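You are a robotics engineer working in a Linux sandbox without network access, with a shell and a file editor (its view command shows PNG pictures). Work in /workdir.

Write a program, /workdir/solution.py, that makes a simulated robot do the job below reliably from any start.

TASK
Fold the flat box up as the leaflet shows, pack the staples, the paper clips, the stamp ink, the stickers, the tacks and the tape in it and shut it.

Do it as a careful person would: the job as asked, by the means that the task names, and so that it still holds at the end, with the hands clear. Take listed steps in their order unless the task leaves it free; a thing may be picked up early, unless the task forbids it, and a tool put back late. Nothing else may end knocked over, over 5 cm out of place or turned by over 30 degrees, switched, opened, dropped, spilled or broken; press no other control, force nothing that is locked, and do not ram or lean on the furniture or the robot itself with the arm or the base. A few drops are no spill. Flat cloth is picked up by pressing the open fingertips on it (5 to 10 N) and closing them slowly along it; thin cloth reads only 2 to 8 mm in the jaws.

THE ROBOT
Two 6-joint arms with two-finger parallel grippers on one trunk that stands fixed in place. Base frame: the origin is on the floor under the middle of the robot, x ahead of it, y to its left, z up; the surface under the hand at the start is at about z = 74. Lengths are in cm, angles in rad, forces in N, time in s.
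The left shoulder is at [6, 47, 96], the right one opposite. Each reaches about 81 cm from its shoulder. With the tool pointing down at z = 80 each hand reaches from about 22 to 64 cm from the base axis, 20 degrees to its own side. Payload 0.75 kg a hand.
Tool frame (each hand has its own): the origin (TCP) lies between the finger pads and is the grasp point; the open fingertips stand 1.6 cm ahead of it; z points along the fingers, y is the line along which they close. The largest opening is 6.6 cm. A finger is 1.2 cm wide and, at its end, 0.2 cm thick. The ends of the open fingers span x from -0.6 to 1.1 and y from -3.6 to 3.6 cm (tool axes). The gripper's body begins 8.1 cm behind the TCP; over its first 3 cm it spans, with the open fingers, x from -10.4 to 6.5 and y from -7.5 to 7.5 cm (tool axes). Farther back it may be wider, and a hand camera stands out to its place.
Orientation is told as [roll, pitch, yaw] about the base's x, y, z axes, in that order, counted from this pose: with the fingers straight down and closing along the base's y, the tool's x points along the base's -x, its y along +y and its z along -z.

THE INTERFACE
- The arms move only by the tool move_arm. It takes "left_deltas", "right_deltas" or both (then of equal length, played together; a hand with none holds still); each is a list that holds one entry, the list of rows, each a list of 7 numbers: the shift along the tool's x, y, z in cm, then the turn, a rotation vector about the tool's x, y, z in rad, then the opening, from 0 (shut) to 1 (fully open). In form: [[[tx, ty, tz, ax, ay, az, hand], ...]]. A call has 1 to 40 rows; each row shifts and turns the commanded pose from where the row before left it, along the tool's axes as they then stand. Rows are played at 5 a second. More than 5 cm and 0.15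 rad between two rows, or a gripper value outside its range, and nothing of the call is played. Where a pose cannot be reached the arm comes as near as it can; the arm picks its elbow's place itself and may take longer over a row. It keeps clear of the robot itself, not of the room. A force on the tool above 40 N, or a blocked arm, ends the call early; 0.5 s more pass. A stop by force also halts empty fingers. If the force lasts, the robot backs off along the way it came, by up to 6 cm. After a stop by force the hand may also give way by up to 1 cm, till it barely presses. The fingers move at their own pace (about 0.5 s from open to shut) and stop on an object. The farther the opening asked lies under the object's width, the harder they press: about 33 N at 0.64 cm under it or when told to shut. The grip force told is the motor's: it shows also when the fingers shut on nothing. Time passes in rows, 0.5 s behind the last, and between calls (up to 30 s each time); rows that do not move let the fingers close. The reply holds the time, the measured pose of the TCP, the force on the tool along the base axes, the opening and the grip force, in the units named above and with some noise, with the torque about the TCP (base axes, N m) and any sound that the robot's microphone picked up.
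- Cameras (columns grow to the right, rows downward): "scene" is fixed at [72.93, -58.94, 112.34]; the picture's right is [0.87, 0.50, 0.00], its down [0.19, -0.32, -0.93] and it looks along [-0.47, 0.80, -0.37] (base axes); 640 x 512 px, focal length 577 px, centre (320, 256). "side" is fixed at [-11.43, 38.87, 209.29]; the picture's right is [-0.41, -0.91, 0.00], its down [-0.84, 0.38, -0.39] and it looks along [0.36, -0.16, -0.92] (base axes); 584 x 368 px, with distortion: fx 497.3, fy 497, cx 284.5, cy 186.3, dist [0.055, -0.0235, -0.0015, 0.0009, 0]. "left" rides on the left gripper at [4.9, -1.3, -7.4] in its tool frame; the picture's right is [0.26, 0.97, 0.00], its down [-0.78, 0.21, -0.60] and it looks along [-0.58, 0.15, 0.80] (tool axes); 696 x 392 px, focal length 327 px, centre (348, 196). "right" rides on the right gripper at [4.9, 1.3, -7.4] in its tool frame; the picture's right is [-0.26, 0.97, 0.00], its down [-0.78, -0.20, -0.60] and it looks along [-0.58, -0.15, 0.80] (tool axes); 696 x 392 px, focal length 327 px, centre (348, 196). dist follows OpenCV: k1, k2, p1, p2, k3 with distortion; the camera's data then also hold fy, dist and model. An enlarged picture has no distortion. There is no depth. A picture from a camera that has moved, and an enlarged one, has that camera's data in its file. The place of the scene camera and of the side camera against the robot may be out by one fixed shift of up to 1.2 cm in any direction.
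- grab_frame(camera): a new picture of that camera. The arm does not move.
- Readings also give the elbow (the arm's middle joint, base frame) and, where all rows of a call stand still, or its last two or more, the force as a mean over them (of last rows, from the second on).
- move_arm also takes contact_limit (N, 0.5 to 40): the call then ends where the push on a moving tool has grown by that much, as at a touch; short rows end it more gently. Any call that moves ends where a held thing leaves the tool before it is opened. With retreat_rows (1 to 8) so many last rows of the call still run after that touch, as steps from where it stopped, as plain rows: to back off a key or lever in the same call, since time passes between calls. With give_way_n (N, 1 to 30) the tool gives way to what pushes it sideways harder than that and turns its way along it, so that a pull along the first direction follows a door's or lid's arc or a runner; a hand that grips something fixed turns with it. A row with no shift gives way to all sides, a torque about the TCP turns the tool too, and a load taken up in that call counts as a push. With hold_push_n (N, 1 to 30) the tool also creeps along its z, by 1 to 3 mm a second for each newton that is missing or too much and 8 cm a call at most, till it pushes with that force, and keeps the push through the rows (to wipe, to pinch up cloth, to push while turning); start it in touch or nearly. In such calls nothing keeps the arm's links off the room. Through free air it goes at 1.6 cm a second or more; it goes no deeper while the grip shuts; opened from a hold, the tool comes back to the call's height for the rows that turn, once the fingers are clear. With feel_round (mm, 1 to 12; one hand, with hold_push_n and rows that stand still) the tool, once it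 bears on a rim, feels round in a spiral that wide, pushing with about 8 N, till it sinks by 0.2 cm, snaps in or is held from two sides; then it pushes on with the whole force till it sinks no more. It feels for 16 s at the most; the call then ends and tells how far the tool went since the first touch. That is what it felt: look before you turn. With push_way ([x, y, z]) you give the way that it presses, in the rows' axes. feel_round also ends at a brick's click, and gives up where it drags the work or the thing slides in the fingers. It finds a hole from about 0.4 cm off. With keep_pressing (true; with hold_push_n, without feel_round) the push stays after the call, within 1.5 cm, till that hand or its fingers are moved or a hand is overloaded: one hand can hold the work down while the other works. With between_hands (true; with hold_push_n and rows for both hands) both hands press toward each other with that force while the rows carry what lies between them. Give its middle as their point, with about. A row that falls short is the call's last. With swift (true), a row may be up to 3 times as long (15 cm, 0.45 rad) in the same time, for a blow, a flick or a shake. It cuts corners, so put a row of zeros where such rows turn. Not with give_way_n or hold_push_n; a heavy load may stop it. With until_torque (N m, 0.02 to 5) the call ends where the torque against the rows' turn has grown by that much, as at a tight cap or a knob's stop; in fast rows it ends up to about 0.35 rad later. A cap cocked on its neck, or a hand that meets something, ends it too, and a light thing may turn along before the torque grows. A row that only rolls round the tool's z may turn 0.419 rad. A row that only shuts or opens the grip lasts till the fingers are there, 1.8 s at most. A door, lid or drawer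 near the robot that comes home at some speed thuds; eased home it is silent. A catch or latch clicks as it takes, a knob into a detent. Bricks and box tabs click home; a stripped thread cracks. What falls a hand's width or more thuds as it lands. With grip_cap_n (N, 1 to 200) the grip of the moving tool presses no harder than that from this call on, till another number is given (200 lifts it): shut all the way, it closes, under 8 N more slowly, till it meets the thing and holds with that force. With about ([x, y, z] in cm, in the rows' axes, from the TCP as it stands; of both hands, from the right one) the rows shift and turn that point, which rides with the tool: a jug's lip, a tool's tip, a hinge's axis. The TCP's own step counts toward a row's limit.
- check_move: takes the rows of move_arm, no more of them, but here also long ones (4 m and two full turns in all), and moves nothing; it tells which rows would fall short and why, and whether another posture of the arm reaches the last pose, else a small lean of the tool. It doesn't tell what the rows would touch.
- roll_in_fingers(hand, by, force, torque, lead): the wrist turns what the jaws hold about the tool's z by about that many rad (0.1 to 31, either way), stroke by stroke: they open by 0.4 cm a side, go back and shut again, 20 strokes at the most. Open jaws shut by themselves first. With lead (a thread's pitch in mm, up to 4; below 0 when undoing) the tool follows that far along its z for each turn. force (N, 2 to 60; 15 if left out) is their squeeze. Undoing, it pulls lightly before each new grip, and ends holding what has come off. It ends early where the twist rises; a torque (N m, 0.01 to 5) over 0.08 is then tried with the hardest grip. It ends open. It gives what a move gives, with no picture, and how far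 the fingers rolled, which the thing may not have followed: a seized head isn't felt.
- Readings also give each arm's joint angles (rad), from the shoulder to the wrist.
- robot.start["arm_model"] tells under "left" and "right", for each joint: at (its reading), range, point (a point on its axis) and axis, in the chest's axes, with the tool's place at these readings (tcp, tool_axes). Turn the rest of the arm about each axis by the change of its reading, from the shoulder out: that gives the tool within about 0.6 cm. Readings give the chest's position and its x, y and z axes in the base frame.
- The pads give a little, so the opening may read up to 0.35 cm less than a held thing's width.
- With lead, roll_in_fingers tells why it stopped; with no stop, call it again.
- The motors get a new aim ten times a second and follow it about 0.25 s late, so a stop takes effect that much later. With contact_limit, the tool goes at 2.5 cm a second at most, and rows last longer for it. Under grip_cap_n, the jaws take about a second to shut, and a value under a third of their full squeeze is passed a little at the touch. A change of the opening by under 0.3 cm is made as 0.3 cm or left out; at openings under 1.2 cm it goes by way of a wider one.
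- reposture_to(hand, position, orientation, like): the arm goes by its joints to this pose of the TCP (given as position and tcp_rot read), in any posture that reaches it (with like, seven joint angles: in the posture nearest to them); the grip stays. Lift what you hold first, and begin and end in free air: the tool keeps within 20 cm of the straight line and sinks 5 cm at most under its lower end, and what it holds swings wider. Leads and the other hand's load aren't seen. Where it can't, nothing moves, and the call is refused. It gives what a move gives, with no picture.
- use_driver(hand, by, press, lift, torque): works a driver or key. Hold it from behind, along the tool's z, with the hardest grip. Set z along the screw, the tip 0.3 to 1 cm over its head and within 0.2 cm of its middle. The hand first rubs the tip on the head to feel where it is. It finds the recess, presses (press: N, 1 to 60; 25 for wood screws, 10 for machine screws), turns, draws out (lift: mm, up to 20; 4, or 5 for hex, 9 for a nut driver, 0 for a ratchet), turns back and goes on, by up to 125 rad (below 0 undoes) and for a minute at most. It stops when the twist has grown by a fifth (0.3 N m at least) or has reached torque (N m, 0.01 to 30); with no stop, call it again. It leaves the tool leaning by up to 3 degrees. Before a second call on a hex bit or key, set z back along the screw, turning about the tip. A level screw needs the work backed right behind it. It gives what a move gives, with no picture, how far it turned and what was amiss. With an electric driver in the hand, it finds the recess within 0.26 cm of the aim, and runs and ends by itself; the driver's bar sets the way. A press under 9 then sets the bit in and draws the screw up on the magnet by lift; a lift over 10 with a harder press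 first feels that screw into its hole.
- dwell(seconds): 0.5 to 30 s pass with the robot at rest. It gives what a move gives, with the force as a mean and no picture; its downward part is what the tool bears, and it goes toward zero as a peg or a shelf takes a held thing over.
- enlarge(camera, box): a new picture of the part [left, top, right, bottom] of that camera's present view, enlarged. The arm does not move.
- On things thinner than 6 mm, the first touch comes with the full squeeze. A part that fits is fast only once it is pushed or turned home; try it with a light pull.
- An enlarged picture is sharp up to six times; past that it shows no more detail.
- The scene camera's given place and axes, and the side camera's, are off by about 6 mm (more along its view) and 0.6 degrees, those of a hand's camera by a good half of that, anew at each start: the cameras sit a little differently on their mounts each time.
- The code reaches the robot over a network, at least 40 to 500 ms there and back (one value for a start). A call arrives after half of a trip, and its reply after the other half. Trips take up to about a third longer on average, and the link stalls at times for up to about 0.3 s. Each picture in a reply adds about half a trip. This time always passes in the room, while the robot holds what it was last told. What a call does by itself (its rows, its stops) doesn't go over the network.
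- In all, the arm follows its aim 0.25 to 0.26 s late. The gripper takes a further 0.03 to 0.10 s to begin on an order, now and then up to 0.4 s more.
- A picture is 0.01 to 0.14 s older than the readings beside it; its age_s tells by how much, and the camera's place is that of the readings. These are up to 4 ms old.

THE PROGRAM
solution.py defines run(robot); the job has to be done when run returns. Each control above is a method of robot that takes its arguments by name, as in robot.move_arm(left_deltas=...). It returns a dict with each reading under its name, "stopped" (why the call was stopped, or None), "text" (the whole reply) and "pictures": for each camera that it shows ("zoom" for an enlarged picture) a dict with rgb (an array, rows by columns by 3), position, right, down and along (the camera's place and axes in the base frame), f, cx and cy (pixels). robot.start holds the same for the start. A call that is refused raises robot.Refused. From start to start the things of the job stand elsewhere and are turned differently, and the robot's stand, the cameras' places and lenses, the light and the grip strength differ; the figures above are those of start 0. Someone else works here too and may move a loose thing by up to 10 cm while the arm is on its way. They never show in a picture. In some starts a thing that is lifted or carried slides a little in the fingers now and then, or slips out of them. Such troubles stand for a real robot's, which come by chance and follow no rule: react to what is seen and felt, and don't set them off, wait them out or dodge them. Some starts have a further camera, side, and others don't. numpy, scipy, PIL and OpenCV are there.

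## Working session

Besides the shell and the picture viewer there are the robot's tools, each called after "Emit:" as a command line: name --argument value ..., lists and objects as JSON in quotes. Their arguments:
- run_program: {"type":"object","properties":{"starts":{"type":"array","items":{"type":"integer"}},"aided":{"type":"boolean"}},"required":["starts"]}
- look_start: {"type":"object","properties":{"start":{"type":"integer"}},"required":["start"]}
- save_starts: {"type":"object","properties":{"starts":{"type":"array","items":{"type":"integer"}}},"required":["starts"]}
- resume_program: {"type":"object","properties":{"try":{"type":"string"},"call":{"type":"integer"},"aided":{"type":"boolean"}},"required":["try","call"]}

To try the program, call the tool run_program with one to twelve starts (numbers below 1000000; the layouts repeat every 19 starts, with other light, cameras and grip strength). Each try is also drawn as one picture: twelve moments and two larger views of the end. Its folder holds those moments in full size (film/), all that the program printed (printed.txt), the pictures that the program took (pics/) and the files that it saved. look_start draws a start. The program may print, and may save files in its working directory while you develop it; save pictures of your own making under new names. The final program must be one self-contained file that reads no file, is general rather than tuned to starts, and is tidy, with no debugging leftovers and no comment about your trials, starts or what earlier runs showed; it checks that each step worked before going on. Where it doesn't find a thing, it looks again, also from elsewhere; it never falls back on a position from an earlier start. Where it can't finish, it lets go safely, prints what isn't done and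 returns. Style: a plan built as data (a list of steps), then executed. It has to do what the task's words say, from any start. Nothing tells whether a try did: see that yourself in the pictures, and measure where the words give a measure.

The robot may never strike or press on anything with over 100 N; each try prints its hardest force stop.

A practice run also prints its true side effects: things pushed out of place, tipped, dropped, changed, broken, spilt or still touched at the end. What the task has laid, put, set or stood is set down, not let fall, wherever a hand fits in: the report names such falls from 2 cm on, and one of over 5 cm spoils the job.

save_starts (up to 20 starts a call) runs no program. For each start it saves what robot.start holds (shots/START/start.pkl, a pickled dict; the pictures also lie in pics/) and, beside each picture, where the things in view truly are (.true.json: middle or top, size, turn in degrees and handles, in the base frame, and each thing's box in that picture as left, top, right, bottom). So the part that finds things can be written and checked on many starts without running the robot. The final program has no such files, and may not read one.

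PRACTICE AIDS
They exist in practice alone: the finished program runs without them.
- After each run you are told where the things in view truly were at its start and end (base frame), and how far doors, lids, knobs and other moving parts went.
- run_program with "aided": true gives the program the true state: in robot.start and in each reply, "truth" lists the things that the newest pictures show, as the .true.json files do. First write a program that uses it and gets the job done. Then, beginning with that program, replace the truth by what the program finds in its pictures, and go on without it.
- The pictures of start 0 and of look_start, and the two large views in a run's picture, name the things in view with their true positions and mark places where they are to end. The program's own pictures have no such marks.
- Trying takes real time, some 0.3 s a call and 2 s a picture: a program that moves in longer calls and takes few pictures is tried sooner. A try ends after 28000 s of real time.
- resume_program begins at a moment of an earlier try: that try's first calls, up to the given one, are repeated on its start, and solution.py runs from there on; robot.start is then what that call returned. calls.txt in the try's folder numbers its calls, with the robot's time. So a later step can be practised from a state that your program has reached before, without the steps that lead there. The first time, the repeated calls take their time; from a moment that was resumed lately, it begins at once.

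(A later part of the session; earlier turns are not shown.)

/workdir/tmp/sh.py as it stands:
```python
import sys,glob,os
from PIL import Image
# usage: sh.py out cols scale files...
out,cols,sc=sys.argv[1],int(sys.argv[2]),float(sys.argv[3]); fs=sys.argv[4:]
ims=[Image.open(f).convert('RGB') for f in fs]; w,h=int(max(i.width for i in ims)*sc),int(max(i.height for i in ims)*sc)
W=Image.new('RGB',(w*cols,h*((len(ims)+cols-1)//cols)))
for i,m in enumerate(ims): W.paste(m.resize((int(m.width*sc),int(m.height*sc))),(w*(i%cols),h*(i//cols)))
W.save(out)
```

Emit:
resume_program --try "121_start56" --call 281 --aided true

```text
start 56: the program ran to its end; ended at 488 s after 4 calls; force stops 0; side effects: flat box is still touched; flat box left side is still touched; picture: runs/122_start56/film.png
truly, at the start (base frame, cm): flat box middle [47.1, 18.3, 74.1], turned -6.0 degrees; staples middle [69.9, -18.8, 75.3], turned 125.0 degrees; flat box inside top [47.1, 18.5, 74.3], turned -6.0 degrees; paper clips middle [65.2, -11.4, 75.4], turned 118.0 degrees; stamp ink middle [63.4, -23.0, 75.7], turned 124.0 degrees; stickers middle [58.6, -15.6, 75.3], turned 120.0 degrees; tacks middle [56.8, -27.2, 75.4], turned 127.0 degrees; tape middle [52.1, -19.8, 75.3], turned 119.0 degrees; grey goods tray middle [61.0, -19.3, 74.6], turned 122.0 degrees; flat box inner wall middle [45.4, 1.2, 74.1], turned to -0.0 degrees (shut 90.0, open 0.0); flat box left front ear middle [33.3, 8.4, 74.1], turned to -0.0 degrees (shut 90.0, open 0.0); flat box wall top middle [45.7, 4.1, 74.1], turned to -0.0 degrees (shut 90.0, open 0.0); flat box left side middle [34.4, 19.6, 74.1], turned to 0.0 degrees (shut 90.0, open 0.0); flat box front wall middle [46.0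, 7.1, 74.1], turned to -0.0 degrees (shut 90.0, open 0.0); flat box left back ear middle [35.5, 30.8, 74.1], turned to 0.0 degrees (shut 90.0, open 0.0); flat box right front ear middle [58.8, 5.9, 74.1], turned to -0.0 degrees (shut 90.0, open 0.0)
truly, at the end (base frame, cm): flat box middle [44.5, 41.6, 74.4], turned -10.0 degrees; staples middle [69.9, -18.8, 75.3], turned 125.0 degrees; flat box inside top [44.6, 41.7, 74.6], turned -10.0 degrees; paper clips middle [65.2, -11.4, 75.4], turned 118.0 degrees; stamp ink middle [63.4, -23.0, 75.7], turned 124.0 degrees; stickers middle [58.6, -15.6, 75.3], turned 120.0 degrees; tacks middle [56.8, -27.2, 75.4], turned 127.0 degrees; tape middle [52.1, -19.8, 75.3], turned 119.0 degrees; flat box left side middle [36.6, 43.0, 76.1], turned to 140.1 degrees (shut 90.0, open 0.0); flat box left front ear middle [34.2, 32.1, 76.5], turned to -11.5 degrees (shut 90.0, open 0.0); flat box left back ear middle [38.2, 54.1, 76.5], turned to -11.5 degrees (shut 90.0, open 0.0); flat box front wall middle [42.5, 30.4, 74.4], turned to 0.1 degrees (shut 90.0, open 0.0); flat box back wall middle [46.6, 52.7, 74.4], turned to -0.3 degrees (shut 90.0, open 0.0); flat box wall top middle [42.0, 27.5, 74.4], turned to -0.1 degrees (shut 90.0, open 0.0); flat box right side middle [54.6, 39.7, 77.2], turned to 87.0 degrees (shut 90.0, open 0.0); flat box inner wall middle [41.4, 24.6, 74.4], turned to 0.0 degrees (shut 90.0, open 0.0)
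truly, parts that move: flat box inner wall turns from 90 (shut) to 0 (open) degrees: -0 at the start, -0 to 0.1 on the way, 0 at the end; flat box left front ear turns from 90 (shut) to 0 (open) degrees: -0 at the start, -12.9 to 0.1 on the way, -11.5 at the end; flat box wall top turns from 90 (shut) to 0 (open) degrees: -0 at the start, -0.1 to -0 on the way, -0.1 at the end; flat box left side turns from 90 (shut) to 0 (open) degrees: 0 at the start, 0 to 141.3 on the way, 140.1 at the end; flat box front wall turns from 90 (shut) to 0 (open) degrees: -0 at the start, -0 to 0.4 on the way, 0.1 at the end; flat box left back ear turns from 90 (shut) to 0 (open) degrees: 0 at the start, -12.8 to 0.4 on the way, -11.5 at the end; flat box right front ear turns from 90 (shut) to 0 (open) degrees: -0 at the start, -26.4 to 0.3 on the way, -8.9 at the end; flat box left lid wing turns from 90 (shut) to 0 (open) degrees: 0 at the start, 0 to 0.2 on the way, 0.2 at the end
```

```bash
cd /workdir && cut -c1-260 runs/122_start56/log.txt | head -40; ls runs/122_start56/pics; python3 tmp/sh.py tmp/a.png 2 1.0 $(ls runs/122_start56/pics/*.png | tail -3) runs/122_start56/film/11*.png
```

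```text
t: 486.1
left_position: [37.45, 42.34, 76.04]
left_tcp_rot: [-0.911, 0.008, -1.766]
left_contact_force: [1.8, -0.3, -1.0]
left_torque: [-0.06, 0.07, -0.02]
left_opening: 1.39
left_grip_force: 11.8
left_joint angles: [0.166, 0.892, 0.0, 1.497, -0.03, 1.662, -1.587]
left_elbow: [32.7, 42.52, 110.22]
right_position: [29.71, -37.5, 99.52]
right_tcp_rot: [-0.094, -0.002, -0.04]
right_contact_force: [0.6, -0.3, -0.1]
right_torque: [0.01, 0.0, 0.01]
right_opening: 6.6
right_grip_force: 0.0
right_joint angles: [0.447, -0.288, 0.0, 2.096, -0.086, 1.379, 0.504]
right_elbow: [3.47, -48.2, 126.49]
left joints allow a turn about the tool's z of: [1.396, -4.538]
chest position: [0.01, -0.0, 95.98]
chest axes: [[1.0, 0.0, 0.0], [0.0, 1.0, 0.0], [0.0, 0.0, 1.0]]
tip [36.83 43.35 74.66]
tip [35.99 43.5  75.76]
[37.69 39.34 74.02] [[  1.     0.05 -81.86]
 [ -1.    -0.02  31.27]
 [  0.99  -0.15 -79.62]
 [  0.54  -0.84 -58.36]
 [  0.     1.   -72.99]
 [  0.63   0.77 -87.32]
 [ -0.93  -0.36  31.94]
 [ -0.84  -0.54  29.69]
 [ -0.84  -0.54  30.14]]
{'name': 'flat box', 'centre': [44.6, 41.6, 74.4], 'size': [20.3, 17.3, 0.3], 'yaw': -10.0, 'tilt': 0, 'foot_top_z': [74.2, 74.7]}
{'name': 'staples', 'centre': [69.9, -18.8, 75.3], 'size': [5.0, 2.8, 1.8], 'yaw': 125.0, 'tilt': 0, 'foot_top_z': [74.4, 76.2]}
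{'name': 'flat box inside', 'top': [44.6, 41.7, 74.6], 'size': [17.6, 13.6], 'yaw': -10.0}
{'name': 'paper clips', 'centre': [65.2, -11.4, 75.4], 'size': [5.4, 3.6, 2.0], 'yaw': 118.0, 'tilt': 0, 'foot_top_z': [74.4, 76.4]}
{'name': 'stamp ink', 'centre': [63.4, -23.0, 75.7], 'size': [5.6, 2.6, 2.6], 'yaw': 124.0, 'tilt': 0, 'foot_top_z': [74.4, 77.0]}
{'name': 'stickers', 'centre': [58.6, -15.6, 75.3], 'size': [4.0, 4.0, 1.8], 'yaw': 120.0, 'tilt': 0, 'foot_top_z': [74.4, 76.2]}
{'name': 'tacks', 'centre': [56.8, -27.2, 75.4], 'size': [4.2, 3.2, 2.0], 'yaw': 127.0, 'tilt': 0, 'foot_top_z': [74.4, 76.4]}
{'name': 'tape', 'centre': [52.1, -19.8, 75.3], 'size': [4.2, 4.0, 1.8], 'yaw': 119.0, 'tilt': 0, 'foot_top_z': [74.4, 76.2]}
{'name': 'flat box left side', 'centre': [36.6, 43.0, 76.0], 'moves': 'turns', 'axis': [0.18, 0.98, 0.0], 'pivot': [34.6, 43.4, 74.3], 'now': 140.0, 'shut_open': [90.0, 0.0]}
325_left.json
325_left.png
326_scene.json
326_scene.png
327_scene.json
327_scene.png
328_zoom.json
328_zoom.png
```

View /workdir/tmp/a.png

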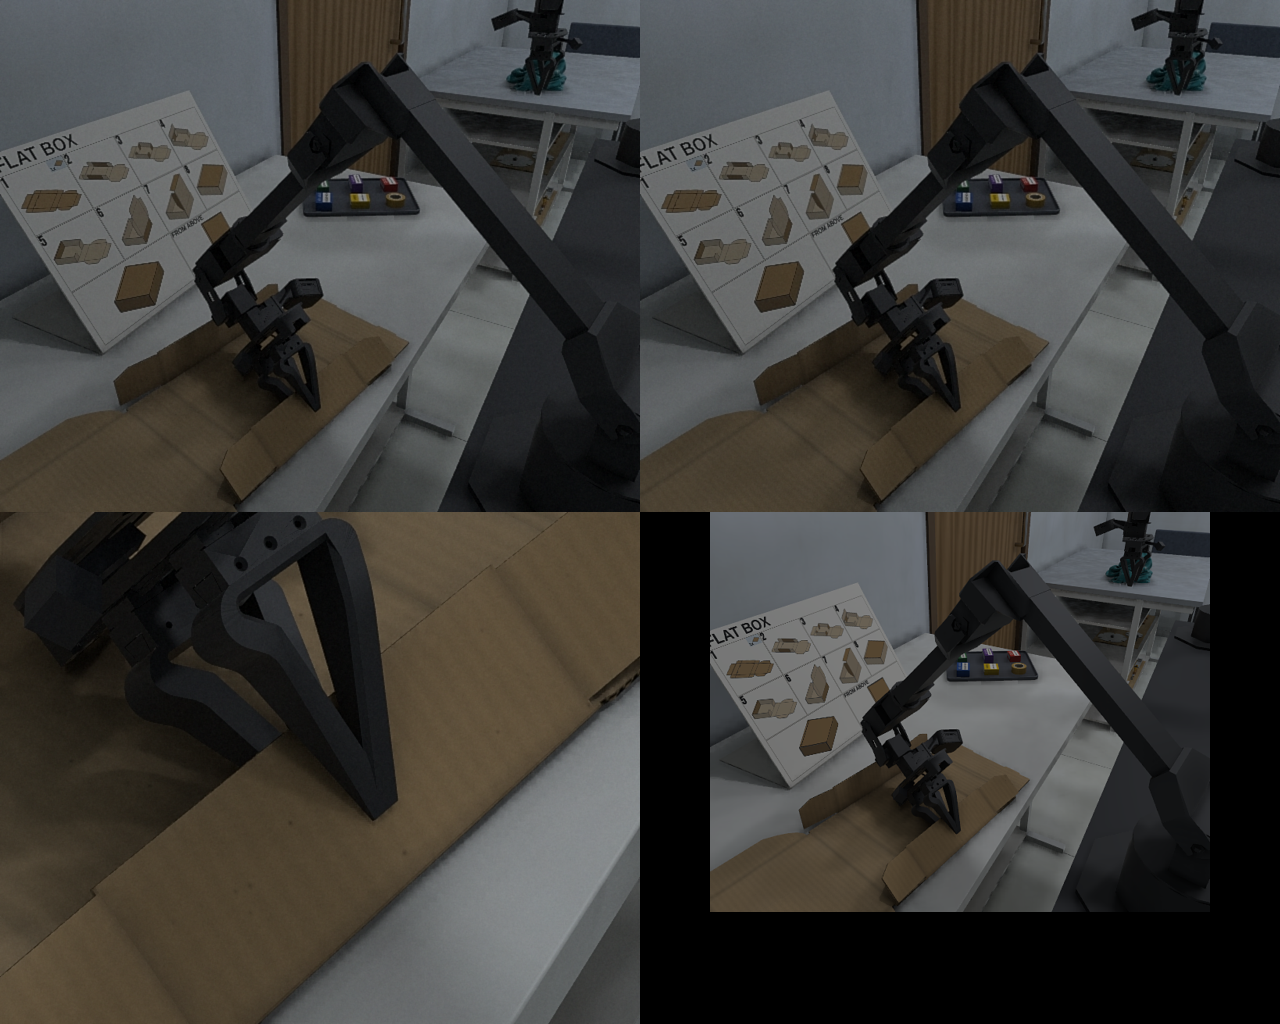

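```bash
cd /workdir && for r in 121_start15 121_start16 121_start20 121_start56 121_start40; do python3 - <<EOF
L=[l.split() for l in open('/workdir/runs/$r/calls.txt') if l[:1].isdigit()]
t=[float(l[1]) for l in L]
print('$r')
for i,l in enumerate(L[:400]):
    if l[-1]=='dwell' and t[i]-t[i-1]>6: print('  ',l[0],[round(t[k]-t[k-1],1) for k in range(i-6,i+3)])
EOF
grep -h "| over" runs/$r/log.txt | grep side | sed 's/.*h=[-0-9.]* \([0-9 -]*\)| over.*/     \1/'; done; cat src/10_geometry.py | sed -n 60,189p
```

```text
121_start15
   162 [0.7, 0.8, 1.6, 1.5, 1.0, 0.7, 6.5, 2.0, 1.6]
   229 [1.2, 0.8, 1.5, 2.1, 1.2, 0.7, 6.6, 1.7, 1.8]
   245 [0.9, 0.7, 1.2, 0.7, 2.2, 1.9, 6.5, 2.7, 1.4]
     13 26 29 23 
     23 23 27 26 
     25 23 
121_start16
   160 [0.8, 0.8, 1.7, 1.8, 1.5, 0.8, 6.6, 2.1, 1.5]
   233 [0.8, 1.2, 0.8, 1.6, 1.6, 1.8, 6.6, 2.0, 1.6]
     10 23 27 26 
     28 26 26 
121_start20
   173 [0.9, 1.2, 0.9, 1.7, 2.6, 1.4, 6.6, 2.5, 1.5]
   244 [1.3, 0.8, 1.8, 2.2, 1.7, 0.9, 6.7, 2.0, 1.7]
     12 26 25 
     26 24 28 24 
121_start56
   191 [1.5, 1.0, 1.0, 1.9, 2.2, 1.7, 6.7, 2.0, 2.5]
   209 [1.0, 1.0, 1.3, 1.0, 2.9, 1.7, 6.8, 2.4, 1.5]
   282 [1.3, 1.0, 1.8, 1.8, 1.4, 2.0, 6.7, 2.8, 1.8]
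     13 21 21 
     23 19 
     23 23 28 0 
121_start40
   177 [1.1, 2.7, 2.6, 1.8, 1.0, 1.8, 6.8, 2.5, 1.9]
   257 [1.0, 1.0, 1.9, 2.4, 2.1, 1.1, 6.8, 2.3, 2.0]
#165 right side/2 38.1,34.4,-18 err=0.5,0.0,0.0 RS=48(52) | dz 0.1 o=6.6 F=13 a=52 h=-0.4 12 <<#173 stopped in row 5 (left hand): the held thing left the tool>> {left read-aim [ 1.88 -0.86  2.26] F [0.2, 0.4, 1.8]} {right read-aim [-0.06 -0.17 -0.36] F [0.0, -0.2, -0.3]} <<#174 stopped in row 1 (left hand): the held thing left the tool>> {left read-aim [ 1.79 -0.82  2.06] F [-3.5, 1.0, 5.3]} {right read-aim [-0.06 -0.17 -0.36] F [0.3, 0.6, -0.5]} 18 20 | over 154 o=1.4 F=20 a=157 h=-0.4 STOP | held o=1.0 F=20 a=162 h=-0.4 STOP 14 | back o=5.2 F=14 a=96 h=-0.5 STOP
     25 25 28 26 
    while size >= finest:
        before = best
        for step in np.diag(steps)[np.flatnonzero(steps)] * size:
            for there in (here + step, here - step):
                value = score(there)
                if value > best:
                    here, best = there, value
                    break
        size *= 1.0 if best > before else 0.5
    return here, best


# ---------------------------------------------------------------- the arms' kinematics

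SHOULDER = {"left": np.array([6.0, 47.0, 96.0]), "right": np.array([6.0, -47.0, 96.0])}
HANDED = {"left": -1, "right": 1}
UPPER_ARM, FOREARM, HAND, CROOK = 30.594, 30.0, 19.97, 0.1974
LOWEST = np.array([-3.054, -1.815, 0.035, -3.054, -1.833, -3.054])
HIGHEST = np.array([3.054, 1.222, 3.107, 3.054, 2.199, 3.054])
FLANGE = np.array([[0.0, 0.0, 1.0], [0.0, 1.0, 0.0], [-1.0, 0.0, 0.0]])
STIFFNESS = np.array([50.0, 300.0, 170.0, 40.0, 100.0, 10.0])
TIP_X, TIP_Z, SPAN = 0.38, 1.55, 6.6


def links(side, q):
    """Tool point, tool axes, elbow and wrist at the joint angles q."""
    s = HANDED[side]
    axes = spin(Z * s * q[0]) @ spin(Y * q[1])
    elbow = SHOULDER[side] + axes @ [6.0, 0.0, 30.0]
    axes = axes @ spin(Y * (q[2] - np.pi / 2))
    wrist = elbow + axes[:, 0] * FOREARM
    axes = axes @ spin(X * s * q[3]) @ spin(Y * q[4]) @ spin(X * s * q[5]) @ FLANGE
    return wrist + HAND * axes[:, 2], axes, elbow, wrist


def forward(side, q):
    return links(side, q)[:2]


def tip_jacobian(side, q, across):
    """How a finger's end, so far off the tool's middle, moves with each joint."""
    def end(angles):
        point, axes = forward(side, angles)
        return point + axes @ [TIP_X, across, TIP_Z]

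    return np.column_stack([(end(q + step) - end(q)) / 1e-4 for step in np.eye(6) * 1e-4])


def postures(side, point, axes):
    """Both sets of joint angles that give a tool pose; none where it is too far."""
    s = HANDED[side]
    w = point - HAND * axes[:, 2] - SHOULDER[side]
    far = np.linalg.norm(w)
    if not 5 < far < UPPER_ARM + FOREARM - 0.02:
        return []
    waist = np.arctan2(w[1], w[0])
    lift = np.arccos(w[2] / far) - np.arccos((UPPER_ARM ** 2 + far ** 2 - FOREARM ** 2) / (2 * UPPER_ARM * far))
    bend = np.pi - np.arccos((UPPER_ARM ** 2 + FOREARM ** 2 - far ** 2) / (2 * UPPER_ARM * FOREARM))
    m = (spin(Z * waist) @ spin(Y * (lift + bend - np.pi / 2))).T @ axes @ FLANGE.T
    pitch = np.arccos(np.clip(m[0, 0], -1, 1))
    return [np.array([s * waist, lift - CROOK, bend + CROOK, s * np.arctan2(k * m[1, 0], -k * m[2, 0]),
                      k * pitch, s * np.arctan2(k * m[0, 1], k * m[0, 2])]) for k in (1, -1)]


def nearest_posture(side, point, axes, like):
    found = postures(side, point, axes)
    return min(found, key=lambda q: np.abs(q - like).sum()) if found else None


def eased_posture(side, point, axes, like):
    """The posture next to the one before; where the wrist is nearly straight, the hand leans aside rather than whirl."""
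    q = nearest_posture(side, point, axes, like)
    if q is None or abs(q[4]) > 0.2:
        return q

    def misfit(x):
        there, turned = forward(side, x)
        return np.r_[there - point + (turned - axes)[:, 2] * TIP_Z, turn_of(axes.T @ turned) * [30, 1, 10]]

    x, free = like.copy(), np.eye(6)[[0, 1, 2, 4, 5]]
    for _ in range(3):
        now = misfit(x)
        slope = np.column_stack([(misfit(x + 1e-4 * way) - now) / 1e-4 for way in free])
        x -= np.linalg.lstsq(slope, now, rcond=1e-4)[0] @ free
    return x if np.linalg.norm(misfit(x)) < 0.04 else q


def within_limits(q, margin=0.0):
    return q is not None and bool(np.all(q > LOWEST + margin) and np.all(q < HIGHEST - margin))


def leeway(side, points, axes):
    """By about how many cm each of many tool poses lies within the arm's reach."""
    w = points - HAND * axes[..., 2] - SHOULDER[side]
    far = np.linalg.norm(w, axis=-1)
    span = np.clip(far, 5, UPPER_ARM + FOREARM - 0.02)
    lift = np.arccos(w[..., 2] / far) - np.arccos((UPPER_ARM ** 2 + span ** 2 - FOREARM ** 2) / (2 * UPPER_ARM * span))
    slope = lift + np.pi / 2 - np.arccos((UPPER_ARM ** 2 + FOREARM ** 2 - span ** 2) / (2 * UPPER_ARM * FOREARM))
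    waist = np.arctan2(w[..., 1], w[..., 0])
    forearm = np.stack([np.cos(waist) * np.cos(slope), np.sin(waist) * np.cos(slope), -np.sin(slope)], -1)
    pitch = np.arccos(np.clip((forearm * axes[..., 2]).sum(-1), -1, 1))
    return np.minimum.reduce([(UPPER_ARM + FOREARM - 1 - far) * 0.6, (HIGHEST[1] - 0.1 - lift + CROOK) * 12, (HIGHEST[4] - 0.1 - pitch) * 20])


def by_tip(point, axes, across=0.0):
    """Tool pose that puts the fingers' end, so far off the middle, at a point."""
    return np.asarray(point, float) - axes @ [TIP_X, across, TIP_Z], axes


def backed(pose, by):
    """A pose drawn back along the fingers."""
    return (pose[0] - by * pose[1][:, 2], *pose[1:])


def from_above(poses, height):
    return [(np.r_[poses[0][0][:2], max(height, poses[0][0][2])], *poses[0][1:]), *poses]


BODY = np.array([(x, y, z) for z in (-8.1, -12.0)
                 for x, y in ((0, 7.5), (0, -7.5), (6, 0), (4, 4.5), (4, -4.5), (-5, 5), (-5, -5), (-10.4, 0))]
                + [(x, y, -HAND) for x, y in product((2, -2), repeat=2)])


def hull(pose):
    """The outermost points of the hand in a pose (point, axes[, opening])."""
    half = (pose[2] if len(pose) > 2 else SPAN) / 2
    fingers = [(TIP_X, k * (half + out), z) for k in (1, -1) for out, z in ((0.2, TIP_Z), (1.4, -0.8), (2.6, -3.2))]
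    return pose[0] + np.r_[fingers, BODY] @ pose[1].T
```

Emit:
resume_program --try "121_start45" --call 1062 --aided true

```text
start 45: the program ran to its end; ended at 1793 s after 77 calls; force stops 0; side effects: none; picture: runs/123_start45/film.png
truly, at the start (base frame, cm): flat box middle [26.5, 5.1, 74.1], turned 13.0 degrees; staples middle [35.6, -34.9, 75.3], turned 5.0 degrees; flat box inside top [26.5, 5.3, 74.3], turned 13.0 degrees; paper clips middle [44.4, -34.5, 75.4], turned -2.0 degrees; stamp ink middle [35.3, -27.1, 75.7], turned 4.0 degrees; stickers middle [44.1, -26.7, 75.3], turned 0.0 degrees; tacks middle [35.0, -19.3, 75.4], turned 7.0 degrees; tape middle [43.8, -18.9, 75.3], turned -1.0 degrees; grey goods tray middle [39.7, -26.9, 74.6], turned 2.0 degrees; flat box front wall middle [29.0, -5.9, 74.1], turned to -0.0 degrees (shut 90.0, open 0.0); flat box wall top middle [29.6, -8.8, 74.1], turned to -0.0 degrees (shut 90.0, open 0.0); flat box right side middle [39.0, 7.9, 74.1], turned to 0.0 degrees (shut 90.0, open 0.0); flat box inner wall middle [30.3, -11.7, 74.1], turned to -0.0 degrees (shut 90.0, open 0.0); flat box right front ear middle [41.5, -3.1, 74.1], turned to -0.0 degrees (shut 90.0, open 0.0); flat box left side middle [14.0, 2.3, 74.1], turned to 0.0 degrees (shut 90.0, open 0.0); flat box left front ear middle [16.5, -8.6, 74.1], turned to -0.0 degrees (shut 90.0, open 0.0)
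truly, at the end (base frame, cm): flat box middle [35.9, 17.6, 74.1], turned 9.0 degrees; staples middle [41.2, 15.8, 75.2], turned 9.0 degrees; flat box inside top [35.8, 17.7, 74.3], turned 9.0 degrees; paper clips middle [30.8, 14.4, 75.3], turned 8.0 degrees; stamp ink middle [34.8, 20.9, 75.6], turned 9.0 degrees; stickers middle [40.7, 21.1, 75.2], turned 7.0 degrees; tacks middle [28.9, 19.8, 75.3], turned 9.0 degrees; tape middle [35.4, 15.5, 75.2], turned 32.0 degrees; flat box lid flap middle [31.5, 44.3, 86.3], turned to 60.0 degrees (shut 90.0, open 0.0); flat box right lid wing middle [42.2, 38.6, 81.3], turned to 92.2 degrees (shut 90.0, open 0.0); flat box lid middle [32.6, 37.9, 79.4], turned to 28.0 degrees (shut 90.0, open 0.0); flat box left lid wing middle [23.4, 35.5, 81.3], turned to 97.2 degrees (shut 90.0, open 0.0); grey goods tray middle [39.7, -26.9, 74.6], turned 2.0 degrees; flat box right back ear middle [41.7, 27.2, 76.9], turned to 85.8 degrees (shut 90.0, open 0.0); flat box left back ear middle [27.3, 24.8, 76.8], turned to 86.5 degrees (shut 90.0, open 0.0); flat box back wall middle [34.0, 28.7, 74.5], turned to 6.8 degrees (shut 90.0, open 0.0)
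truly, parts that move: flat box front wall turns from 90 (shut) to 0 (open) degrees: -0 at the start, -0.2 to 90.6 on the way, 89.6 at the end; flat box wall top turns from 90 (shut) to 0 (open) degrees: -0 at the start, -0 to 100 on the way, 80 at the end; flat box right side turns from 90 (shut) to 0 (open) degrees: 0 at the start, 0 to 146.2 on the way, 88.6 at the end; flat box inner wall turns from 90 (shut) to 0 (open) degrees: -0 at the start, -0.1 to 110.5 on the way, 99.1 at the end; flat box right front ear turns from 90 (shut) to 0 (open) degrees: -0 at the start, -22.8 to 153.8 on the way, 89.9 at the end; flat box left side turns from 90 (shut) to 0 (open) degrees: 0 at the start, 0 to 157.2 on the way, 89.4 at the end; flat box left front ear turns from 90 (shut) to 0 (open) degrees: -0 at the start, -68 to 155.2 on the way, 89.6 at the end; flat box lid turns from 90 (shut) to 0 (open) degrees: 0 at the start, -0.2 to 79.3 on the way, 28 at the end
```

```bash
cd /workdir; cut -c1-200 runs/123_start45/log.txt; python3 tmp/sh.py tmp/a.png 3 0.72 $(ls runs/123_start45/pics/*.png | sort -t/ -k4 -n | grep -v "^.*/000" | head -14 | tail -12)
```

```text
 @1075 ..
#1079 stand back wall/0 34.1,26.3,-9 BW=0(0) LID=0 
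  slide [34.07 26.34 -9.21] -> [35.82 18.34 10.79] margin -inf -> 1.9

   at left miss [ 0.02 -0.29 -0.13] 2.7,3.6 F=-0,0 o=4.5  RS=89 RBE=78 RFE=90 IW=100 WT=80 FW=90 LBE=86 o 0.2 24.9 o 0.2 
   pinched 2.7,3.4 F=-0,4 o=0.2   .
#1092 stand back wall/0 36.0,18.4,10 BW=0(0) LID=0(-0) 
   at left miss [0.33 0.13 0.04] 25.1,2.6 F=-1,1 o=3.5  RW=92 LS=91 LFE=90 FLAP=60 o 0.2 24.8 o 0.2 
   pinched 25.0,2.5 F=-0,2 o=0.2  RW=95 
   at right miss [0.14 0.11 0.32] -2.9,4.0 F=-2,2 o=3.5   o 0.2 25.4 o 0.2 
   pinched -2.9,4.2 F=-2,3 o=0.2   
     m 24.4,5.2 F=1,-4 o=0.2   Fr [-0.4, -3.5, 5.4] 
     m 21.8,10.1 F=4,-2 o=0.2  LID=12 Fr [-2.0, -4.5, 5.6] 
     m 17.3,13.8 F=4,-2 o=0.2  LID=33 Fr [-1.8, -5.8, 9.0] 
     m 12.1,15.8 F=4,-2 o=0.2 db=0.2,-1.2,4 LID=47 Fr [-1.5, -2.9, 2.6] 
     m 16.8,13.9 F=-2,-1 o=0.2 db=0.0,-0.7,3 LID=32 Fr [-1.1, -1.4, 2.2] 
     m 20.8,10.3 F=-3,-1 o=0.2 db=-0.1,-0.6,2 LID=24 Fr [0.5, 1.0, 0.0] 
   lifted 20.2,16.2 F=1,-1 o=3.5 db=-0.1,-0.6,2 RW=92 
     m 29.5,1.0 F=1,-1 o=0.0 db=-0.2,-0.6,1 LID=19 Fr [0.1, -0.7, 0.5] 
     m 26.3,9.5 F=0,-2 o=0.0 db=-0.2,-0.7,1 LID=24 Fr [0.1, -0.4, 1.2] 
     m 15.8,18.0 F=2,0 o=0.0 db=-0.2,-0.7,0 LID=49 Fr [0.0, -1.0, 1.5] 
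     m 4.9,18.6 F=4,5 o=0.0 db=-0.0,-1.0,0 LID=79 LBE=96 Fr [0.2, -1.2, 1.5] 
     m 1.1,16.9 F=1,1 o=0.0 db=-0.0,-0.9,0 LBE=87 RBE=86 Fr [-0.3, -0.5, 3.2] 
     m 9.5,19.2 F=-1,0 o=0.0 db=-0.0,-0.9,0 LID=28 Fr [0.0, -0.9, 1.9] 
     m 21.9,14.8 F=0,1 o=0.0 db=-0.0,-0.9,0  Fr [-0.6, -2.3, 2.1] ...[0.99 0.20]
#1151 stand back wall/1 36.2,17.6,9 BW=7(7) LID=28(28) RBE=75(86) 
FAILED stand the back wall up with the lid it did not come about
t 1792.5
```

View /workdir/tmp/a.png

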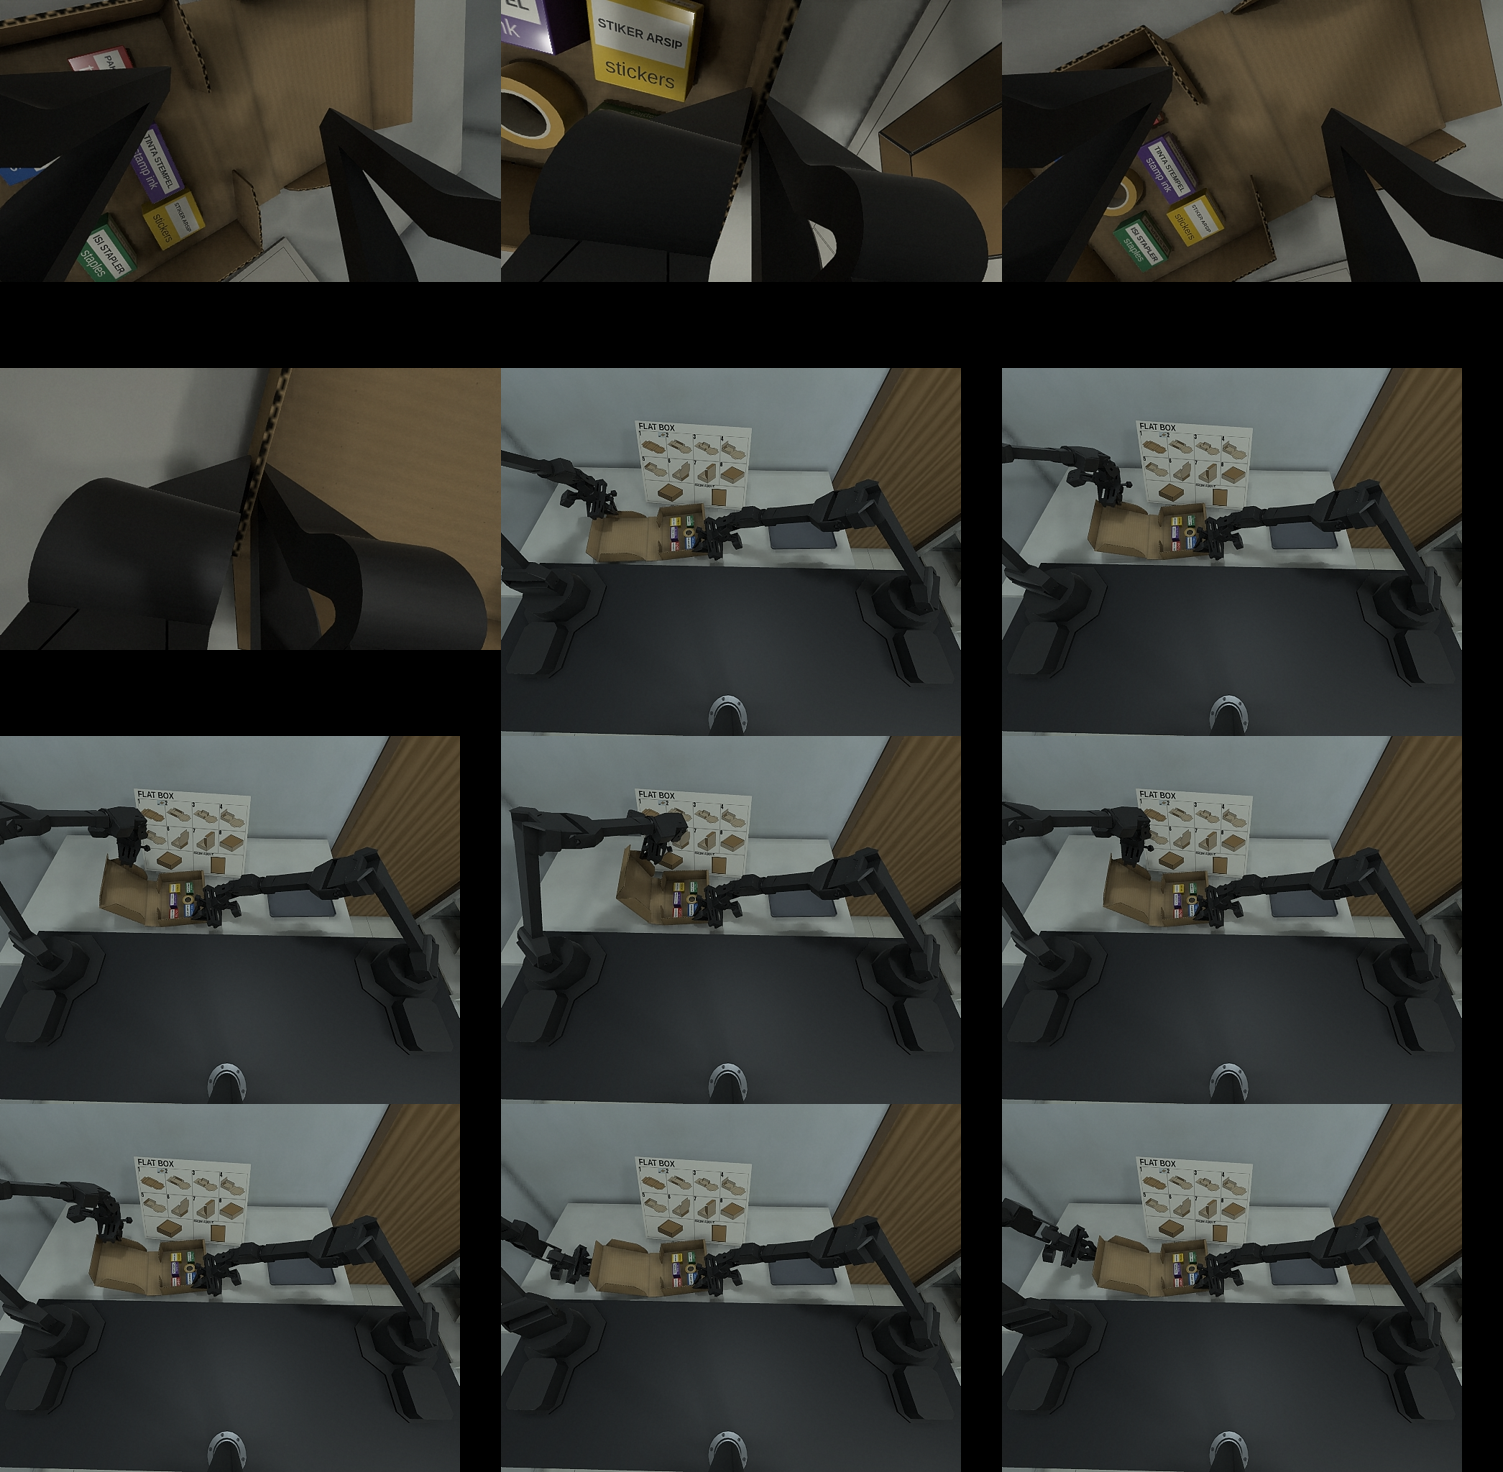

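```bash
cd /workdir && for d in runs/121_*; do echo "$(basename $d): $(grep 'back ear/' $d/log.txt | sed 's/^#[0-9]* \(.\)[a-z]* back ear\/\([0-9]\).* \([LR]BE=[-0-9()]*\).*/\2:\3/' | tr '\n' ' ') || $(sed -n '/inner wall\/0/,$p' $d/log.txt | grep -o '[LR]BE=[-0-9()]*' | tr '\n' ' ' | cut -c1-200)"; done; grep -n "ear\|BE=" runs/121_start45/log.txt | cut -c1-200
```

```text
121_start15: 0:LBE=-21(-20) 1:LBE=79(86) 0:RBE=-27(-26) 1:RBE=82(87)  || LBE=86 RBE=87 LBE=89 LBE=79(89) LBE=79(89) RBE=90 LBE=80(90) 
121_start16: 0:LBE=-34(-32) 1:LBE=80(83) 0:RBE=-20(-20) 0:RBE=-20(-20) 1:RBE=80(83)  || LBE=83 RBE=83 LBE=88 RBE=78(87) RBE=78(87) RBE=90 RBE=80(90) 
121_start17: 0:LBE=-19(-18) 1:LBE=72(82) 2:LBE=82(89) 0:RBE=-25(-26) 1:RBE=75(78) 1:RBE=73(78) 2:RBE=83(88)  || LBE=89 RBE=88 RBE=91 
121_start20: 0:LBE=-12(-12) 1:LBE=81(86) 0:RBE=-35(-35) 1:RBE=81(86)  || LBE=86 RBE=86 LBE=90 RBE=90 
121_start30: 0:LBE=-26(-26) 1:LBE=77(83) 2:LBE=83(87) 0:RBE=-10(-9) 1:RBE=82(85)  || LBE=87 RBE=85 LBE=90 RBE=90 
121_start40: 0:LBE=-14(-13) 1:LBE=79(82) 0:RBE=-43(-44) 1:RBE=78(81) 2:RBE=87(89)  || LBE=82 RBE=89 LBE=88 
121_start41: 0:LBE=-13(-13) 1:LBE=77(86) 2:LBE=83(91) 0:RBE=-14(-14) 1:RBE=78(82)  || LBE=91 RBE=82 RBE=90 
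121_start45: 0:LBE=-32(-33) 1:LBE=78(82) 0:RBE=-7(-8) 1:RBE=76(78) 2:RBE=77(78)  || LBE=82 RBE=78 LBE=86 RBE=75(86) RBE=75(86) RBE=75(86) 
121_start51: 0:LBE=-36(-36) 1:LBE=78(81) 2:LBE=87(91) 0:RBE=-22(-24) 1:RBE=76(79) 2:RBE=85(89)  || LBE=91 RBE=89 
121_start56:  || 
34:#269 left front ear/0 39.6,45.5,-37 LFE=-26(-35) 
37:#282 left front ear/0 43.6,47.7,-28 LFE=-35(-35) ..
38:#294 left front ear/1 42.9,48.4,-25 LFE=82(88)  @294 ..
39:#298 left back ear/0 43.1,48.5,-25 LBE=-32(-33) [0.88 0.43].
40:#310 left back ear/1 41.5,47.5,-33 err=-0.2,0.5,-0.2 LBE=78(82)  @310 ..
41:#314 right back ear/0 41.5,47.6,-33 err=-0.2,0.6,-0.2 RBE=-7(-8) ...
42:#328 right back ear/1 41.9,44.9,-22 RBE=76(78) [0.87 0.40].
43:#340 right back ear/2 42.5,42.5,-10 err=0.2,0.3,0.3 RBE=77(78)  @340 ..
44:#344 right front ear/0 42.3,42.6,-11 err=0.1,0.4,-0.3 RFE=-7(-8) 
47:#357 right front ear/0 35.8,42.9,-15 err=0.0,0.4,0.0 RFE=-9(-8) ..
48:#369 right front ear/1 37.0,44.3,-24 RFE=76(81) RBE=67(78) .
49:#379 right front ear/2 37.4,44.9,-28 err=0.3,-0.0,-0.1 RFE=81(86)  @379 ..
57:   under -19.1,0.8 F=-6,3 o=0.0  IW=23 LBE=82 RBE=78 LS=91 RS=86 
77:   low -8.4,0.6 F=-3,0 o=1.1 db=-1.5,-0.7,0 IW=103 WT=77 LBE=86 
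79:   low -8.6,0.8 F=-3,0 o=0.9 db=-0.4,-0.1,0  <<#539 heard: click, click>> 
133:#1107 stand back wall/1 36.1,16.6,11 BW=7(4) LID=26(28) RBE=75(86) 
135:#1141 stand back wall/2 36.1,16.7,11 err=-0.0,0.3,0.4 BW=8 LID=22(22) RBE=75(86) 
137:#1173 stand back wall/3 36.5,16.2,9 err=0.2,0.3,0.6 BW=6(6) LID=42(40) RBE=75(86) 
```

```bash
cd /workdir && cat src/75_placing.py | sed -n 1,163p; grep -n "GOODS = " -A10 src/70_goods.py
```

```text
# ---------------------------------------------------------------- where the box has to stand

def carried(box, places, points):
    """Points that go with the box, for each of many places (x, y, yaw) of it; and the turns."""
    turns = Rotation.from_euler("z", places[:, 2:] - box.yaw, degrees=True).as_matrix()
    origins = np.c_[places[:, :2], np.full(len(places), box.origin[2])]
    return (np.asarray(points) - box.origin) @ turns.transpose(0, 2, 1) + origins[:, None], turns


def footing(room, box, places):
    """By how much the box, standing at each place, stays clear of other things and on the table."""
    base = carried(box, places, box.at(np.c_[PANELS["base"][3], np.zeros(4)]))[0]
    return np.minimum(room.clearance(carried(box, places, box.edges()[0][::3])[0]).min(1), room.support(base).min(1) + 2)


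def elbow_room(room, box, needs, places):
    """By how much the hands, with the box at each place, stay within reach and clear of other things on their best paths."""
    def margin(side, path):
        points, turns = carried(box, places, [pose[0] for pose in path])
        reach = leeway(side, points, turns[:, None] @ np.array([pose[1] for pose in path]))
        borne = np.where(points[..., 2] < TABLE + 2.5, room.support(points) + 3, np.inf)
        hands = carried(box, places, np.concatenate([hull(pose) for pose in path]))[0]
        return np.minimum(np.minimum(reach, borne).min(1), room.clearance(hands).min(1))

    return np.min([np.full(len(places), 9.0)] + [np.max([margin(side, path) for path in paths], 0) for side, paths in needs], 0)


def roomiest(arm, box, paths):
    """Of several paths that do the same, the one with the most room that the arm can follow."""
    def worth(path):
        return min(elbow_room(arm.rig.room, box, [(arm.side, [path])], box.state[None, :3])[0], 2.5) - 0.3 * arm.effort(path)

    return max(paths, key=worth)


def true_margin(rig, box, step):
    """The room that a step has with the box where it is, on those of its paths that the joints can follow."""
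    needs = [(side, [path for path in paths if rig.arms[side].posture_for(path) is not None]) for side, paths in step.needs(box)]
    return elbow_room(rig.room, box, needs, box.state[None, :3])[0] if all(paths for _, paths in needs) else -np.inf


def rate_places(room, box, steps, places):
    """The places that will do for the first step, and that step's margin at each; those that also suit the next steps come first."""
    room_left = elbow_room(room, box, steps[0].needs(box), places)
    places, room_left = places[room_left > -1], room_left[room_left > -1]
    if len(places):
        room_left = np.minimum(room_left, 1.5 * footing(room, box, places))
    worth = 4 * np.minimum(room_left, 1.5) + np.minimum(room_left, 4) - np.linalg.norm((places - box.state[:3]) * [0.1, 0.1, 0.05], axis=1)
    lasting = room_left.copy()
    for step in steps[1:]:
        still = lasting > 0
        if still.any():
            lasting[still] = np.minimum(lasting[still], elbow_room(room, box, step.needs(box), places[still]))
            worth += 0.4 * np.clip(lasting, 0, 2.5)
    order = np.argsort(-worth)
    order = order[room_left[order] > -1]
    return places[order], room_left[order]


def best_places(room, box, steps, rough):
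    places = rate_places(room, box, steps, rough)[0]
    if not len(places):
        return places, np.zeros(0)
    fine = np.array(list(product((-0.5, -0.25, 0, 0.25, 0.5), (-1, 0, 1), (-2, -1, 0, 1, 2))))
    return rate_places(room, box, steps, np.r_[np.concatenate([place + fine for place in places[:3]]), places[3:300:3]])


def slide_holds(box):
    """The poses by which the left hand can slide the box: pinching a raised side, or else pressing on its floor."""
    sides = [s for hand, s in HANDED.items() if box.bend[f"{hand} side"] > 70]
    if sides:
        return [on_side(box, s, v, 0, sense) for s in sides for v in (3, -3) for sense in (1, -1)]
    return [on_floor(box, u, v, across) for u, v in ((0, 5), (5, 5), (-5, 5), (0, 14), (5, 0), (-5, 14)) for across in (X, -X, Y, -Y)]


class Slides:
    """The ways to all places (x, y, yaw) on a lattice to which the box can be slid, for each hold on it."""

    LEAST, STRIDE, COUNT = np.array([18, -4, -40]), np.array([1.0, 2.0, 4.0]), np.array([45, 41, 19])
    NEIGHBOURS = np.array(list(product((-1, 0, 1), repeat=3)))
    LENGTHS = np.linalg.norm(NEIGHBOURS * [1, 2, 1.5], axis=1)
    BARRED = 1e4

    def __init__(self, arm, box):
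        self.arm, self.box, self.holds, room = arm, box, slide_holds(box), arm.rig.room
        self.own = np.clip(np.int32((box.state[:3] - self.LEAST) // self.STRIDE), 0, self.COUNT - 1)
        self.places = box.state[:3] + (np.moveaxis(np.indices(self.COUNT), 0, -1) - self.own) * self.STRIDE
        clear = np.array([footing(room, box, sheet.reshape(-1, 3)) for sheet in self.places]).reshape(self.COUNT)
        free, self.lengths = clear > min(clear[tuple(self.own)] - 0.2, 0.3), []
        for hold in self.holds:
            least = np.full(self.COUNT, -1.0)
            least[free] = elbow_room(room, box, [("left", [[hold]])], self.places[free])
            toll = np.where(least > 0.5, 0.05 + np.clip(2.5 - np.minimum(clear, least), 0, None) ** 2, self.BARRED)
            self.lengths.append(self.spread(toll))
        self.reached = self.places[np.min(self.lengths, 0) < self.BARRED]

    def spread(self, toll):
        """How long the way to each place is, tolls included."""
        lengths, before = np.full(self.COUNT, self.BARRED), None
        lengths[tuple(self.own)] = 0 if toll[tuple(self.own)] < self.BARRED else self.BARRED
        while not np.array_equal(lengths, before):
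            lengths, before = np.minimum(lengths, grey_erosion(lengths, structure=-self.LENGTHS.reshape(3, 3, 3)) + toll), lengths
        return lengths

    def path(self, place):
        """The poses in which the hand slides the box to a place; None if it cannot."""
        box, found = self.box, []
        for hold, lengths in zip(self.holds, self.lengths):
            cell, route = np.clip(np.int32(np.round((place - box.state[:3]) / self.STRIDE)) + self.own, 0, self.COUNT - 1), [place]
            length = lengths[tuple(cell)]
            while 0 < lengths[tuple(cell)] < self.BARRED:
                around = np.clip(cell + self.NEIGHBOURS, 0, self.COUNT - 1)
                cell = around[np.argmin(lengths[tuple(around.T)] + self.LENGTHS)]
                route.append(self.places[tuple(cell)])
            if length < self.BARRED:
                own = (hold[0] - box.origin) @ box.axes, box.axes.T @ hold[1], hold[2]
                path = [hold] + [Box(x, y, box.origin[2], yaw).place(own) for x, y, yaw in route[:max(len(route) - 1, 1):2][::-1]]
                found.append((self.arm.effort(path) + 0.15 * np.linalg.norm(own[0] - [0, 6, 0]) + 0.02 * length, path))
        effort, path = min(found, key=lambda item: item[0], default=(np.inf, None))
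        return path if effort < np.inf else None


def slide(arm, box, path):
    pressing = path[0][2] > 0
    arm.begin(path, SPAN if pressing else 4.5, box.above)
    if pressing:
        hold_down(arm, path[0], 12)
    else:
        pinch(arm, path[0], 4.5)
    start = arm.pose()
    with suppress(Trouble):
        arm.move(*path[1:], step=1.5, turn=0.05)
        for _ in range(2):
            (point, axes), (aim, aimed) = arm.pose(), forward(arm.side, arm.goal)
            arm.move((aim + (path[-1][0] - point) * [1, 1, 0], spin(Z * turn_of(path[-1][1] @ axes.T)) @ aimed))
    point, axes = arm.pose()
    turn = np.degrees(turn_of(axes @ start[1].T)[2])
    box.take_state(np.r_[(point + rot(Z, turn) @ (box.origin - start[0]))[:2], box.yaw + turn, box.state[3:]])
    arm.push = Arm.push
    arm.move((point + Z * pressing, axes))
    if not pressing:
        arm.grip(3.0)
    arm.rise(box.above)


def better_place(rig, box, steps, enough):
    """The path that slides the box to where the first of some steps needs it; None if it may stay."""
    here = true_margin(rig, box, steps[0])
    if here > enough:
        return None
    slides = Slides(rig.left, box)
    for place, margin in list(zip(*best_places(rig.room, box, steps, slides.reached)))[:150]:
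        wanted = max(here + 0.4, min(margin - 0.5, 1.5), -0.6)
        if margin > wanted and true_margin(rig, box.in_state(np.r_[place, box.state[3:]]), steps[0]) > wanted:
            path = slides.path(place)
            if path:
                log(f'\n  slide {box.state[:3]} -> {place} margin {here:.1f} -> {margin:.1f}')
                return path
    if here < -0.6:
        raise Trouble("there is no room for the hands")
    return None


4:GOODS = {
5-    "staples": ((5.0, 2.8, 1.8), (115, 170), (5.6, -2.9)),
6-    "paper clips": ((5.4, 3.6, 2.0), (205, 236), (-5.4, -2.5)),
7-    "stamp ink": ((5.6, 2.6, 2.6), (245, 285), (0.0, 3.3)),
8-    "stickers": ((4.0, 4.0, 1.8), (42, 60), (5.8, 2.6)),
9-    "tacks": ((4.2, 3.2, 2.0), (-20, 14), (-5.9, 3.0)),
10-    "tape": ((4.2, 4.2, 1.8), (33, 42), (0.2, -2.2)),
11-}
12-LIKE_CARD = ("stickers", "tape")
13-
14-
```

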